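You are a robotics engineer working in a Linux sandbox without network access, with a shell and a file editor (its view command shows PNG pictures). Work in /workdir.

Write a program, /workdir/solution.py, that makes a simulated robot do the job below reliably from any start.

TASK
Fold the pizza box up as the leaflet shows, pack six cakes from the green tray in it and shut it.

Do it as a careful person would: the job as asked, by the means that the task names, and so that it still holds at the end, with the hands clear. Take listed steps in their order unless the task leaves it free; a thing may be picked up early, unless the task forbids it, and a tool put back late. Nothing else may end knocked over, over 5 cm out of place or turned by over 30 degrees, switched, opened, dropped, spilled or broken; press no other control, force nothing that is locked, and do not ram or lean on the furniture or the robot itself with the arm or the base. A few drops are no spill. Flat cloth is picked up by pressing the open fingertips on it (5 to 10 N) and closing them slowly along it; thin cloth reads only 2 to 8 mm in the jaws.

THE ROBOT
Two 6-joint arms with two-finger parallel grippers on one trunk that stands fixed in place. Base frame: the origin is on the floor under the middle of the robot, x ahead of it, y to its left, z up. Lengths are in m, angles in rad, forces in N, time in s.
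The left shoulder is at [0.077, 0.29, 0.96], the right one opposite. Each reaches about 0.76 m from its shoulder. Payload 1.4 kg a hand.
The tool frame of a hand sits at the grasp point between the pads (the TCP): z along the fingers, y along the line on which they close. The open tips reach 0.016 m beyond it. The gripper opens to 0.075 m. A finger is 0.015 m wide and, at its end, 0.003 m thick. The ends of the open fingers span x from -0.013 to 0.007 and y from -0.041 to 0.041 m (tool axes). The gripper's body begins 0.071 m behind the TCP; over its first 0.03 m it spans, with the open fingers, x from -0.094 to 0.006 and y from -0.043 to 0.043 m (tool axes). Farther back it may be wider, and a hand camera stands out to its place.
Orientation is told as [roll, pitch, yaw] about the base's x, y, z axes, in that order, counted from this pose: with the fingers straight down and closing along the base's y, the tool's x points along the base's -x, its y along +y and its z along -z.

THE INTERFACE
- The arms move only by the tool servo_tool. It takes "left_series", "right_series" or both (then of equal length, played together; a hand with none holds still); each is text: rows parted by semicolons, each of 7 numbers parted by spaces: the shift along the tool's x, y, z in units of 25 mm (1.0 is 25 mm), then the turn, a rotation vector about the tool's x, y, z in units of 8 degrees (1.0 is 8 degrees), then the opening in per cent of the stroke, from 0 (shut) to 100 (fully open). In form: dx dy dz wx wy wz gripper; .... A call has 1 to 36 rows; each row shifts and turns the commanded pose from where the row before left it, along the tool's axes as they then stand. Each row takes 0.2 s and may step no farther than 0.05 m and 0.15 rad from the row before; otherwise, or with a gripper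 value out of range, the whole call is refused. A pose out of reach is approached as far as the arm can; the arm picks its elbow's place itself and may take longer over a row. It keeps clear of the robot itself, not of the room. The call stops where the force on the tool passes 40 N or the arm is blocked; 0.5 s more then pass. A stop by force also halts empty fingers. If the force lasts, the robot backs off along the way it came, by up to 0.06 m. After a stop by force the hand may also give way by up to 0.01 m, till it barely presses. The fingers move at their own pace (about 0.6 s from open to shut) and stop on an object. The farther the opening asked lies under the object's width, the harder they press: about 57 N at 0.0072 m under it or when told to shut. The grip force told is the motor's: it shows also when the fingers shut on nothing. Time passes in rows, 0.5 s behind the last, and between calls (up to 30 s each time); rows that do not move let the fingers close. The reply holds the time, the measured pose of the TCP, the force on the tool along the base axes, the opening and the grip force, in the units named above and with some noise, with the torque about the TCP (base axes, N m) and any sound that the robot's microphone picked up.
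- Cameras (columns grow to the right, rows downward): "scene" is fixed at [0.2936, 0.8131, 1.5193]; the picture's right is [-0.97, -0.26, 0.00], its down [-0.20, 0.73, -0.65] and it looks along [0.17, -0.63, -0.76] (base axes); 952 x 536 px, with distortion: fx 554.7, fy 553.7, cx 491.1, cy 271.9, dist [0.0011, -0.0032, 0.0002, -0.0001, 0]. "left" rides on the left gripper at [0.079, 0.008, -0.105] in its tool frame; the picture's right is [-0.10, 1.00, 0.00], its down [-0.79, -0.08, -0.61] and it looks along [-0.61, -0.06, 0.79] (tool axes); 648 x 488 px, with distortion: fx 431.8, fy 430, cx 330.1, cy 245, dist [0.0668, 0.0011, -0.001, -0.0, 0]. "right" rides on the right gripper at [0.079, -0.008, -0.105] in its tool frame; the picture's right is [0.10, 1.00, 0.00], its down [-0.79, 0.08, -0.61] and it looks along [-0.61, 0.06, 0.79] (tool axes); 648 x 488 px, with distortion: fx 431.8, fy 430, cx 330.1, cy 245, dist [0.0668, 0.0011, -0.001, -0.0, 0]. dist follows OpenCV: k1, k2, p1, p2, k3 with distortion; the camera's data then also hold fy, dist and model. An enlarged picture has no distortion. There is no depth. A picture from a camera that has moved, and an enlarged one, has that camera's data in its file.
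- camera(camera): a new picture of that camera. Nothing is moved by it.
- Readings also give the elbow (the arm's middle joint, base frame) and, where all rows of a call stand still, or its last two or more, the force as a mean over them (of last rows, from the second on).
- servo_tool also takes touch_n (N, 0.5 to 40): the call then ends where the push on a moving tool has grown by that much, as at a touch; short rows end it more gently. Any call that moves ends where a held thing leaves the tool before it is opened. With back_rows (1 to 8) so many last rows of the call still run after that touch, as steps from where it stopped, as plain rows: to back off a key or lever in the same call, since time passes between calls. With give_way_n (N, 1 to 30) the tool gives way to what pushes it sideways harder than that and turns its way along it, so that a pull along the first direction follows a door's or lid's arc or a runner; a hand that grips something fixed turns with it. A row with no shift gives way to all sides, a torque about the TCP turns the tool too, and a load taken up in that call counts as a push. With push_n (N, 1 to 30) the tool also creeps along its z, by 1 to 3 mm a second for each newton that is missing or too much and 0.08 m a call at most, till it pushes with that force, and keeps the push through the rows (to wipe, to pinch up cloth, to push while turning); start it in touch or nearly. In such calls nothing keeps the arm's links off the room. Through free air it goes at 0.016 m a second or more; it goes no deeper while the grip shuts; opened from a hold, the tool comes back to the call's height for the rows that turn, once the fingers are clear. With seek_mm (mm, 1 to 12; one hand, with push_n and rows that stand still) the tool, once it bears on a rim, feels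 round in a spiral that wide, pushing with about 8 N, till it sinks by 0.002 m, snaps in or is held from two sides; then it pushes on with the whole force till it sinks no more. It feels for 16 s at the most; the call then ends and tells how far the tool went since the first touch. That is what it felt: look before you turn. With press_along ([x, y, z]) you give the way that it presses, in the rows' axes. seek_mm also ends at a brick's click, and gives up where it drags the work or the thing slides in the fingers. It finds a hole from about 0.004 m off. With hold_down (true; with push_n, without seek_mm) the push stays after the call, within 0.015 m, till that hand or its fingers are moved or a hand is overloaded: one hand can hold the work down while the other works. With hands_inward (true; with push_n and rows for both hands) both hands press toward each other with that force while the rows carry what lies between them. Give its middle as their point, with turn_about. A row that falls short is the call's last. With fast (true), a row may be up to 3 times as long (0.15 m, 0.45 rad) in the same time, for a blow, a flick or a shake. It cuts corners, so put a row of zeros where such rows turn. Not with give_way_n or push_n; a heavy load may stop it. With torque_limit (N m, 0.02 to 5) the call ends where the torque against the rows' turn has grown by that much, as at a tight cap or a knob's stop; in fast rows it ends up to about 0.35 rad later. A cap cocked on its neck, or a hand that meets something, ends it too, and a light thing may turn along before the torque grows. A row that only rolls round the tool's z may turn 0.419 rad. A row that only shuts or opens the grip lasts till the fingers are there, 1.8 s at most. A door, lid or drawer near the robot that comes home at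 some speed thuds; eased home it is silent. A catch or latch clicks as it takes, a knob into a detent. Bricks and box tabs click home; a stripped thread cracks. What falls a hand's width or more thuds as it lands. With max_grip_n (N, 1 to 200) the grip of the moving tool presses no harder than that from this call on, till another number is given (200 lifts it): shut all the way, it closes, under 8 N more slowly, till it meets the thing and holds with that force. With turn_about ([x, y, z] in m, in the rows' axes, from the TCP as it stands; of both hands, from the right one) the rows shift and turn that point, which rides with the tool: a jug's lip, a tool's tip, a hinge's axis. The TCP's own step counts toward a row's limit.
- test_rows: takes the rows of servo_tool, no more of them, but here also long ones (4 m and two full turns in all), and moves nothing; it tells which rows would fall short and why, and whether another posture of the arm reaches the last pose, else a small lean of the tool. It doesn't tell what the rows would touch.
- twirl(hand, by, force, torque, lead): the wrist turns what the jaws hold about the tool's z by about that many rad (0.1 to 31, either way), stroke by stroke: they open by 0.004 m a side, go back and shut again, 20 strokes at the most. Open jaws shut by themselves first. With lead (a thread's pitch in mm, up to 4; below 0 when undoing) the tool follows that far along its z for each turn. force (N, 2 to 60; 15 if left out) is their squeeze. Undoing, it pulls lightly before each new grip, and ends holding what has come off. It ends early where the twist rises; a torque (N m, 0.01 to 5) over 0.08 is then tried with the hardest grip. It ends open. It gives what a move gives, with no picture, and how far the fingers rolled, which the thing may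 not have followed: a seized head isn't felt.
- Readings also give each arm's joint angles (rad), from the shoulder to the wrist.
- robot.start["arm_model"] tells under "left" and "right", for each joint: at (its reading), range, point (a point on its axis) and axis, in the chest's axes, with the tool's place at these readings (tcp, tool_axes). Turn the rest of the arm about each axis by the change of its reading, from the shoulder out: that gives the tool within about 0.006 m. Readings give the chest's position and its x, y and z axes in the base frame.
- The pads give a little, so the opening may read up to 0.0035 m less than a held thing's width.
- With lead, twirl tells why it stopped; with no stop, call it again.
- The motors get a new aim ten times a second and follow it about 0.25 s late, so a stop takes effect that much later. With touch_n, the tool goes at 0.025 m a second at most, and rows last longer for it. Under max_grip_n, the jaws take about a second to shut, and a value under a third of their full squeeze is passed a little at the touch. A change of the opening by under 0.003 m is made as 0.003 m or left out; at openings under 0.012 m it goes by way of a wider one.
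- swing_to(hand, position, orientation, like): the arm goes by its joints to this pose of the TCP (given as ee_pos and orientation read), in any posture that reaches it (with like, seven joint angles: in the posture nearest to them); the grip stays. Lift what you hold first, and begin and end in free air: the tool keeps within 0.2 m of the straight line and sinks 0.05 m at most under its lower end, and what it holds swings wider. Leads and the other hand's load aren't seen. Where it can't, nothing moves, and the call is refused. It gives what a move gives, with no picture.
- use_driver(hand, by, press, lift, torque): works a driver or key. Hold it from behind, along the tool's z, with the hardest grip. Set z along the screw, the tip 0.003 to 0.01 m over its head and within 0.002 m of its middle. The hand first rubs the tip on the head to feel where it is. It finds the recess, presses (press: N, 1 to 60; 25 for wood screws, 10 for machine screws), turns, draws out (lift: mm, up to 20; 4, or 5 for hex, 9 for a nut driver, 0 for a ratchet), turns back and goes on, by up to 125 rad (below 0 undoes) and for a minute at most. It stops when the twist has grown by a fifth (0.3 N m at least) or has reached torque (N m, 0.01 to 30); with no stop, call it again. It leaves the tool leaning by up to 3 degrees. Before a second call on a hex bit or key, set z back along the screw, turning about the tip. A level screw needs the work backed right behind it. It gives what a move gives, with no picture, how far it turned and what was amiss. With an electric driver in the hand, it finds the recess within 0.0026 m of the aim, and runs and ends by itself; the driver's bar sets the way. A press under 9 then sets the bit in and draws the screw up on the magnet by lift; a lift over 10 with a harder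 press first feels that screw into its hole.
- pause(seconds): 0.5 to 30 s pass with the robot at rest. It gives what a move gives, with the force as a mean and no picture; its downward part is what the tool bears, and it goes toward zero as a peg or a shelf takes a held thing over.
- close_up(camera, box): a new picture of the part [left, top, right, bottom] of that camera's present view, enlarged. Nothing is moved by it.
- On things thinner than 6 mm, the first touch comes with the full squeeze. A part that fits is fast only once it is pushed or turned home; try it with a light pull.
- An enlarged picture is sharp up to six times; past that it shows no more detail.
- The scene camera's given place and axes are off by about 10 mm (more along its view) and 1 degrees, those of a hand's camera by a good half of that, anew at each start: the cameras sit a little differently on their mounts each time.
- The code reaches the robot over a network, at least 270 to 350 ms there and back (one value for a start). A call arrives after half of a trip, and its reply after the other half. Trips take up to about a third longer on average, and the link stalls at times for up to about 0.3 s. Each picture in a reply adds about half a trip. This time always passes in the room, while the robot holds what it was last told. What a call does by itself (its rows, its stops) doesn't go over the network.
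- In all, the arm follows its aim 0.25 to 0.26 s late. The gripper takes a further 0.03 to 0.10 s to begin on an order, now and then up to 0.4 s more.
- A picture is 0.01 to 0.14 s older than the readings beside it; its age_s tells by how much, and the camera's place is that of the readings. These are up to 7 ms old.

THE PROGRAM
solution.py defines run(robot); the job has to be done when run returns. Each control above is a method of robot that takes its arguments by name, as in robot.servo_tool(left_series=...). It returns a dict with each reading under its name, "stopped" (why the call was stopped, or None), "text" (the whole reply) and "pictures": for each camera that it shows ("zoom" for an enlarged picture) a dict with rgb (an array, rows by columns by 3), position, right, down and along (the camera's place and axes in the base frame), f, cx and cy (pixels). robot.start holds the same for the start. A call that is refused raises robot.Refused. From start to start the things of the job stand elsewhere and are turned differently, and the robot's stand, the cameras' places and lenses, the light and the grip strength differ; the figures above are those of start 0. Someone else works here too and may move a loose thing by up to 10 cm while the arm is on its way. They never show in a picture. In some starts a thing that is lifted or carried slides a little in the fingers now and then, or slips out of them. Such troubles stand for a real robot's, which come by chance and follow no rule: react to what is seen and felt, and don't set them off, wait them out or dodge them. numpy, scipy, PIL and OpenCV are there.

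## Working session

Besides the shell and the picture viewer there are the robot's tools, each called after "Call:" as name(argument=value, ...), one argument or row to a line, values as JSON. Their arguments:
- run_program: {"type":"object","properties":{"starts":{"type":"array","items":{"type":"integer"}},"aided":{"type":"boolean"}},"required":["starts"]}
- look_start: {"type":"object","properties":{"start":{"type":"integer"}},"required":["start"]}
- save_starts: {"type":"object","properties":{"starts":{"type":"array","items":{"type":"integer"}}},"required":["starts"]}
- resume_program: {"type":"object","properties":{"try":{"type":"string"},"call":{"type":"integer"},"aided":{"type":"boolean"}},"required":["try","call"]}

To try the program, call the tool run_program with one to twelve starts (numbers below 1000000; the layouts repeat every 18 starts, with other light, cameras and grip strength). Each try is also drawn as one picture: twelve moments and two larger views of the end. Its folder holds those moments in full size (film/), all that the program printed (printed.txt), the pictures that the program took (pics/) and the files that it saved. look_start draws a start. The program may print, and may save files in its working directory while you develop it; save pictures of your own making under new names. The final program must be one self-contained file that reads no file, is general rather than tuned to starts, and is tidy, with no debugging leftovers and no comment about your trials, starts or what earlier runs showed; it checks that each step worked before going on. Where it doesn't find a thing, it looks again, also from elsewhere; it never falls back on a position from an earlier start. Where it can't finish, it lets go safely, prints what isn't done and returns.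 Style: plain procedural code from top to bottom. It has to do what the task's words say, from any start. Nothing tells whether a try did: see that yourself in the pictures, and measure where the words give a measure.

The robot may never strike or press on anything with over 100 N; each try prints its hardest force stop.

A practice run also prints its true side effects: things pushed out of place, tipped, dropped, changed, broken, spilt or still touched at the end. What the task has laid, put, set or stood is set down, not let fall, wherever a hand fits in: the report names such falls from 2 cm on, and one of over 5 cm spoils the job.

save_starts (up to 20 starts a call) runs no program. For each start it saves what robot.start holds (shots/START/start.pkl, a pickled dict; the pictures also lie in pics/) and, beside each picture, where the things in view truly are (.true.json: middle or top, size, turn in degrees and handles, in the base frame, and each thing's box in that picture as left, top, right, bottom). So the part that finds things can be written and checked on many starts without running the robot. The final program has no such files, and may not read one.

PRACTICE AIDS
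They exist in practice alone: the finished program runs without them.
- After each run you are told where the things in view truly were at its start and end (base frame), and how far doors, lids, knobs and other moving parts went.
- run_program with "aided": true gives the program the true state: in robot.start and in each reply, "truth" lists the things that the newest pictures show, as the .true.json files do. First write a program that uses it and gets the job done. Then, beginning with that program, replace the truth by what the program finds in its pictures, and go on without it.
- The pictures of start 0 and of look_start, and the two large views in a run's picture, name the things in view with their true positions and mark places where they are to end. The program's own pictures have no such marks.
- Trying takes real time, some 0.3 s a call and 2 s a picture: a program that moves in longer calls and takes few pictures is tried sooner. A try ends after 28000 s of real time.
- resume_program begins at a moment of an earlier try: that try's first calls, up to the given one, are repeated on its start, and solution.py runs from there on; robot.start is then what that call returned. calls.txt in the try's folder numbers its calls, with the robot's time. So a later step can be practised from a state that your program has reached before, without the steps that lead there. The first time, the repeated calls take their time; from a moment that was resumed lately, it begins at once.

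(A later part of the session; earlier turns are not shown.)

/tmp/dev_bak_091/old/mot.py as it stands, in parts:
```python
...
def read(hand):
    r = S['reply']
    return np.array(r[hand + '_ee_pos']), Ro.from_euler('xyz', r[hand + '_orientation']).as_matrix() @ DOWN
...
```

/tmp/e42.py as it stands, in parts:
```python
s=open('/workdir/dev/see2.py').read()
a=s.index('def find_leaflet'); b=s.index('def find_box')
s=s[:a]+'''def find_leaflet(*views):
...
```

View /tmp/a.png

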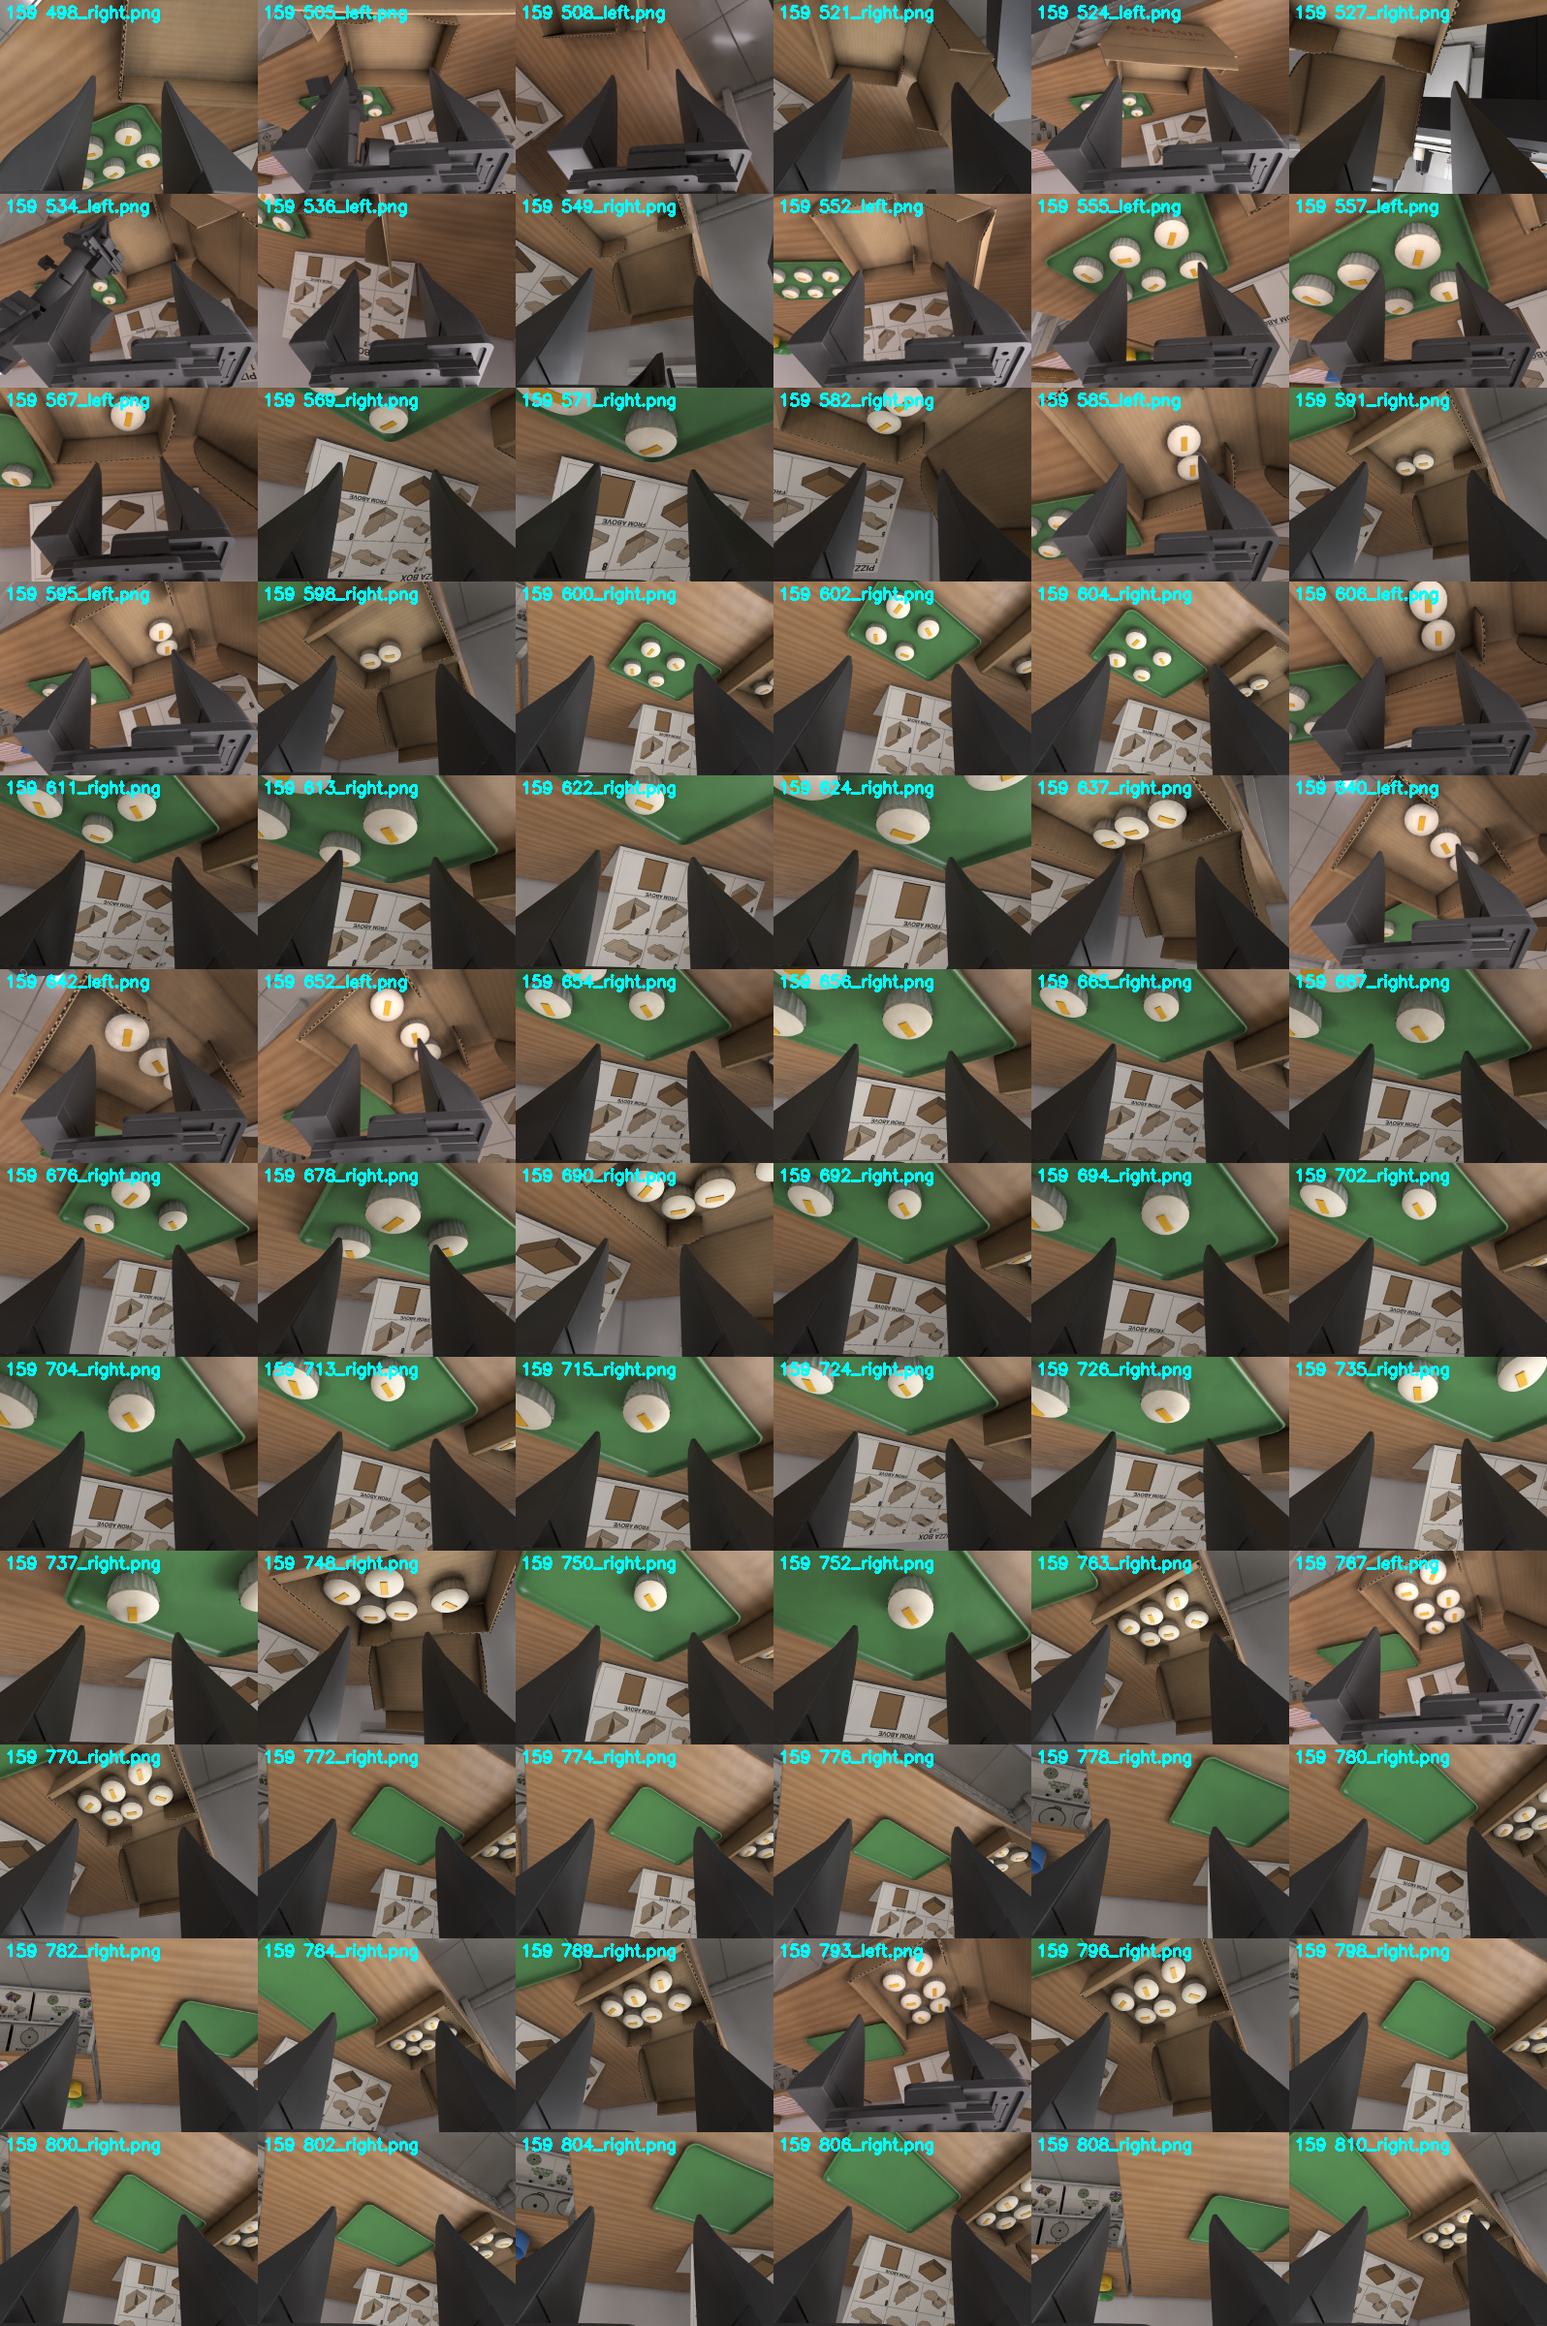

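```bash
cd /workdir && python3 - <<'EOF'
import cv2,glob,numpy as np,re
I=[]
for d in sorted(glob.glob('/workdir/runs/093_*')):
    L=[l.split() for l in open(d+'/calls.txt') if l[0].isdigit()]
    t=[float(l[1]) for l in L]; s=' '.join('C' if l[3]=='camera' else '%.1f'%(b-a) for l,a,b in zip(L[1:],t,t[1:]))
    print(d[-3:], re.findall(r'C [12]\.\d C [12]\.\d ([234]\.\d [\d.]+ [\d.]+)',' '.join(s.split()[-230:])))
    if d.endswith('159'): continue
    F=sorted(glob.glob(d+'/pics/*.png'),key=lambda f:int(f.split('/')[-1].split('_')[0]))[-2:]
    for f in F:
        im=cv2.imread(f)[:330,60:600]; im=np.clip(im*np.clip(120/np.median(im),0.8,2.5),0,255).astype(np.uint8); im=cv2.resize(im,(260,159),interpolation=cv2.INTER_AREA); cv2.putText(im,d[-3:],(5,18),0,.55,(255,255,0),2); I.append(im)
while len(I)%6: I.append(I[0]*0)
cv2.imwrite('/tmp/a.png',np.vstack([np.hstack(I[k:k+6]) for k in range(0,len(I),6)]))
EOF
```

```text
144 ['3.4 1.3 1.6', '3.0 1.3 1.5', '3.7 1.3 1.5', '3.0 1.3 1.4', '3.6 1.3 1.4', '3.0 1.3 1.5']
145 ['3.0 1.2 1.4', '3.0 1.2 1.4', '3.0 1.2 1.4', '3.1 1.1 1.5', '3.0 1.2 1.4', '3.5 1.2 1.4']
146 ['3.1 1.2 1.5', '3.3 1.2 1.4', '3.5 1.3 1.4', '3.6 1.2 1.2', '3.7 1.3 1.4', '3.0 1.2 1.4']
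148 ['3.5 1.3 1.6', '3.0 1.2 1.4', '3.1 1.2 1.4', '3.0 1.2 1.4', '3.0 1.2 1.4', '3.0 1.2 1.4']
149 ['3.0 1.3 1.5', '3.0 1.3 1.5', '2.0 2.0 3.3', '3.1 1.2 1.5', '3.1 1.2 1.6', '3.0 1.2 1.5', '4.1 1.2 1.2', '3.1 1.3 1.4']
151 ['3.1 1.3 1.5', '3.0 1.3 1.6', '3.8 1.3 1.6', '3.1 1.4 1.5', '3.1 1.4 1.4', '2.9 1.4 1.5']
152 ['3.0 1.2 1.4', '3.1 1.2 1.4', '3.0 1.2 1.5', '3.2 1.3 1.4', '3.7 1.2 1.3', '3.2 1.2 1.5', '3.0 1.3 1.4']
153 ['3.3 1.3 1.8', '3.0 1.3 1.5', '3.1 1.2 1.5', '3.8 1.3 1.5', '3.0 1.3 1.4', '3.0 1.3 1.5', '3.1 1.3 1.4']
155 ['2.1 2.0 4.3', '3.3 1.3 1.4', '3.0 1.3 1.5', '3.0 1.3 1.5', '3.2 1.3 1.4', '3.1 1.3 1.4', '3.2 1.3 1.6']
156 ['3.1 1.2 1.4', '3.0 1.2 1.5', '3.4 1.2 1.5', '3.2 1.3 1.4', '3.0 1.3 1.4', '3.8 1.3 1.2']
159 ['3.7 1.2 1.2', '3.4 1.3 1.2', '3.0 1.2 1.4', '3.0 1.3 1.2', '3.4 1.2 1.3', '3.5 1.1 1.2', '3.2 1.2 1.7', '3.2 1.7 1.2', '3.1 1.7 1.3', '3.1 1.2 1.3', '3.0 1.2 1.4', '3.1 1.7 1.2']
161 ['3.1 1.3 1.4', '3.9 1.3 1.2', '3.2 1.2 1.5', '3.1 1.3 1.5', '3.1 1.2 1.5', '3.0 1.3 1.5']
```

View /tmp/a.png

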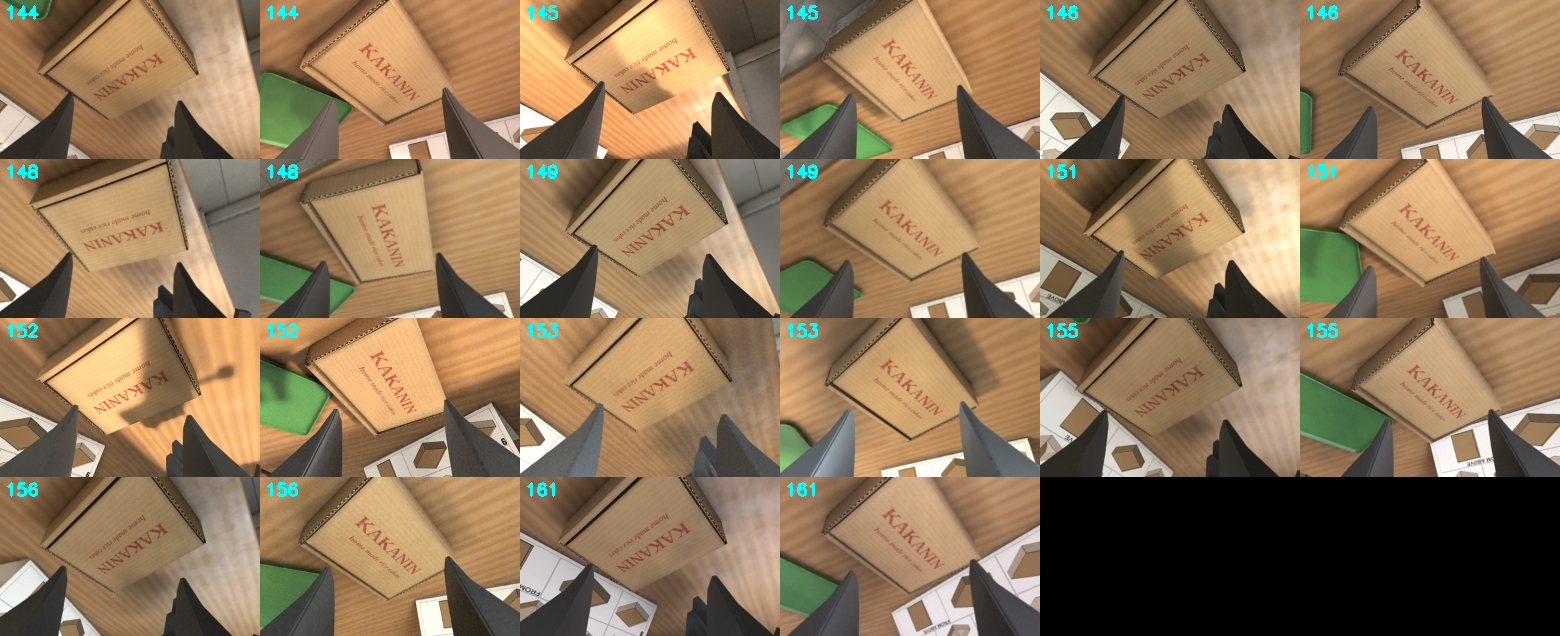

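```bash
cd /workdir && for r in 069 070 071 072 074 076 077 080 081 089; do for d in $(ls -d runs/${r}_* | head -2); do echo -n "$d n=$(ls -d runs/${r}_* | wc -l) "; grep "real" $d/dbg.txt 2>/dev/null | sed -n '1p;$p' | sed 's/.*t=/t=/' | tr '\n' '|'; echo; done; done; grep -h "cakes [0-9] of" runs/089_start123/dbg.txt | tail -22 | cut -c1-170; grep -h "close" runs/089_start123/dbg.txt | tr '\n' ' '
```

```text
runs/069_start3 n=1 
runs/070_start3 n=1 
runs/071_start3 n=1 
runs/072_start3 n=1 
runs/074_start13 n=3 t=85 call 39 real 80 cpu 11|t=359 call 144 real 312 cpu 37|
runs/074_start3 n=3 t=79 call 35 real 71 cpu 11|t=1443 call 580 real 1290 cpu 101|
runs/076_start0 n=8 t=87 call 37 real 104 cpu 14|t=1702 call 654 real 1870 cpu 150|
runs/076_start1 n=8 t=91 call 41 real 118 cpu 15|t=1112 call 438 real 1168 cpu 97|
runs/077_start0 n=8 t=87 call 38 real 94 cpu 13|t=1662 call 531 real 2992 cpu 892|
runs/077_start1 n=8 t=90 call 41 real 104 cpu 13|t=1479 call 495 real 2503 cpu 590|
runs/080_start27 n=1 t=1834 call 615 real 1385 cpu 1|t=1834 call 615 real 1385 cpu 1|
runs/081_start27 n=1 t=1834 call 615 real 1 cpu 1|t=1834 call 615 real 1 cpu 1|
runs/089_start108 n=12 t=99 call 42 real 117 cpu 18|t=1802 call 607 real 2110 cpu 242|
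runs/089_start109 n=12 t=94 call 41 real 114 cpu 18|t=1750 call 631 real 1978 cpu 231|
  cakes 5 of 6 [(-11, -4), (-9, -4), (-11, -5), (-12, -6), (-11, -6)] in []
  cakes 6 of 6 [(-9, -8), (-8, -8), (-9, -11), (-9, -9), (-10, -11), (-8, -10)] in []
  cakes 3 of 6 [(0, -2), (-1, -4), (0, -3)] in []
  cakes 1 of 6 [(2, -1)] in [(57, 36)]
  cakes 4 of 5 [(-1, -2), (0, -1), (-1, -2), (-1, -3)] in []
  cakes 1 of 6 [(-1, 1)] in [(55, 30)]
  cakes 5 of 6 [(-14, -8), (-12, -7), (-14, -10), (-12, -9), (-15, -11)] in []
  cakes 4 of 6 [(-3, -2), (-2, -2), (-1, -2), (-2, -3)] in []
  cakes 2 of 6 [(-1, -1), (0, -2)] in [(55, 27), (0, 34)]
  cakes 1 of 6 [(-11, -10)] in []
  cakes 3 of 6 [(2, 0), (0, 2), (0, 2)] in [(53, 31), (-53, 40), (-4, 40)]
  cakes 1 of 6 [(-10, -12)] in []
  cakes 3 of 6 [(-9, -27), (-2, -23), (-5, -24)] in [(41, 4), (-56, 15), (-11, 14)]
  cakes 4 of 6 [(-1, 1), (-1, 1), (-1, 2), (-1, 2)] in [(60, -21), (54, 34), (-49, 42), (-2, 42)]
  cakes 3 of 6 [(-14, -8), (-12, -7), (-13, -15)] in [(42, 18)]
  cakes 2 of 6 [(-17, -8), (-14, -7)] in []
  cakes 5 of 6 [(-3, -1), (-2, -1), (-2, -2), (-3, 1), (-3, -1)] in [(4, -21), (59, -23), (53, 31), (-51, 41), (-3, 39)]
  cakes 1 of 6 [(-12, -11)] in []
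  cakes 5 of 6 [(-2, 0), (-1, 1), (-1, 0), (-1, 1), (-1, 2)] in [(-53, -23), (6, -19), (54, 33), (-49, 41), (-2, 41)]
  close [array([2., 2.])]   close [array([1., 1.])]   close [array([3., 1.])]   close [array([ 0., -2.])]   close [array([-2., -1.])]   close [array([0., 0.])]   close [array([-1., -1.])] 
```

```bash
cd /workdir; cmp solution.py /tmp/sol_093.py && echo same; wc -l solution.py; python3 -c "import ast;ast.parse(open('solution.py').read());print('parses')"; grep -nE "open\(|pickle|truth|imwrite|\.save\(|np\.load|imread" solution.py | head; grep -niE "#.*(start [0-9]|trial|earlier run|batch|debug|layout)" solution.py | head; sed -n 1,30p solution.py; tail -60 solution.py
```

```text
same
2000 solution.py
parses
"""Folds the pizza box as the leaflet shows, packs six cakes in it and shuts it.

The program keeps a model of the blank (its place and the angle of each crease) and fits it to the hand cameras' pictures. The same
pictures calibrate the soft arms. Each step is planned on that model, done with one hand while the other holds the card, then looked
at, and repeated if it has not worked. "Near" and "far" tell the box's sides as seen from the robot.
"""
import itertools
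import re
import numpy as np
import cv2
from scipy.optimize import least_squares
from scipy.spatial.distance import cdist
from scipy.spatial.transform import Rotation


# ---- The arms ----

HANDS = ('left', 'right')
SHOULDER = {'left': np.array([0.06, 0.3, 0.96]), 'right': np.array([0.06, -0.3, 0.96])}
UP = np.array([0.0, 0.0, 1.0])
DOWN = np.diag([-1.0, 1.0, -1.0])
TIP = np.array([0.0, 0.0, 0.016])
WRIST = np.array([-0.0441, 0.0, -0.1825])
STIFFNESS = np.array([80.0, 80.0, 80.0, 10.0, 10.0, 10.0])


def turned(vector):
    return cv2.Rodrigues(np.asarray(vector, float))[0]




def fold_up_front_wall():
    fold('front wall', 5, break_front)
    fold('front wall', 30, raise_front)
    bring((0.39, 0.155, 230 * crowding() - 6))
    achieve('the front wall is not rolled over', lambda: angle_of('front wall') > 72 and S['clicks'] >= 2, raise_and_roll, check_front_wall)


def fold_in_back_ears():
    bring((0.39, 0.155, -6))
    for where in SIDES:
        fold(where + ' back ear', 68, lambda: fold_ear(where, 'back'))


def fold_up_lid():
    achieve('the lid is not raised', lambda: angle_of('back wall') > 15 and angle_of('lid') > 30, raise_lid, lambda: inspect(*LID))


def fold_in_lid_flaps():
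    for where in SIDES:
        fold(where + ' wing', 60, lambda: fold_wing(where), *LID, where + ' wing')
    fold('lid flap', 45, fold_lid_flap, *LID, 'lid flap')


def pack_cakes():
    bring((0.42, 0.115, 6))
    for left in range(5, -1, -1):
        achieve(f'{left + 1} of the cakes are not packed', lambda: len(free_slots()) <= left, pack_cake, count_cakes)


def shut_box():
    inspect(*LID)
    achieve('the lid is not shut', lambda: angle_of('back wall') > 75 and angle_of('back wall') + angle_of('lid') > 170, shut_lid, lambda: inspect(*LID))


STEPS = [('find the box and the cakes', find_things),
         ('fold up the sides', fold_up_sides),
         ('fold in the front ears', fold_in_front_ears),
         ('fold up the front wall and roll it over', fold_up_front_wall),
         ('fold in the back ears', fold_in_back_ears),
         ('fold up the back wall and the lid', fold_up_lid),
         ('fold in the wings and the lid flap', fold_in_lid_flaps),
         ('pack six cakes', pack_cakes),
         ('shut the lid', shut_box)]


def run(robot):
    begin(robot)
    for k, (_, step) in enumerate(STEPS):
        try:
            step()
        except Exception as trouble:
            back_off()
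            print(f'Stopped: {trouble}. Not done:', '; '.join(task for task, _ in STEPS[k:]))
            break
    else:
        print('The box is folded, packed and shut.')
    for hand in HANDS[::-1]:
        attempt(park, hand)
```

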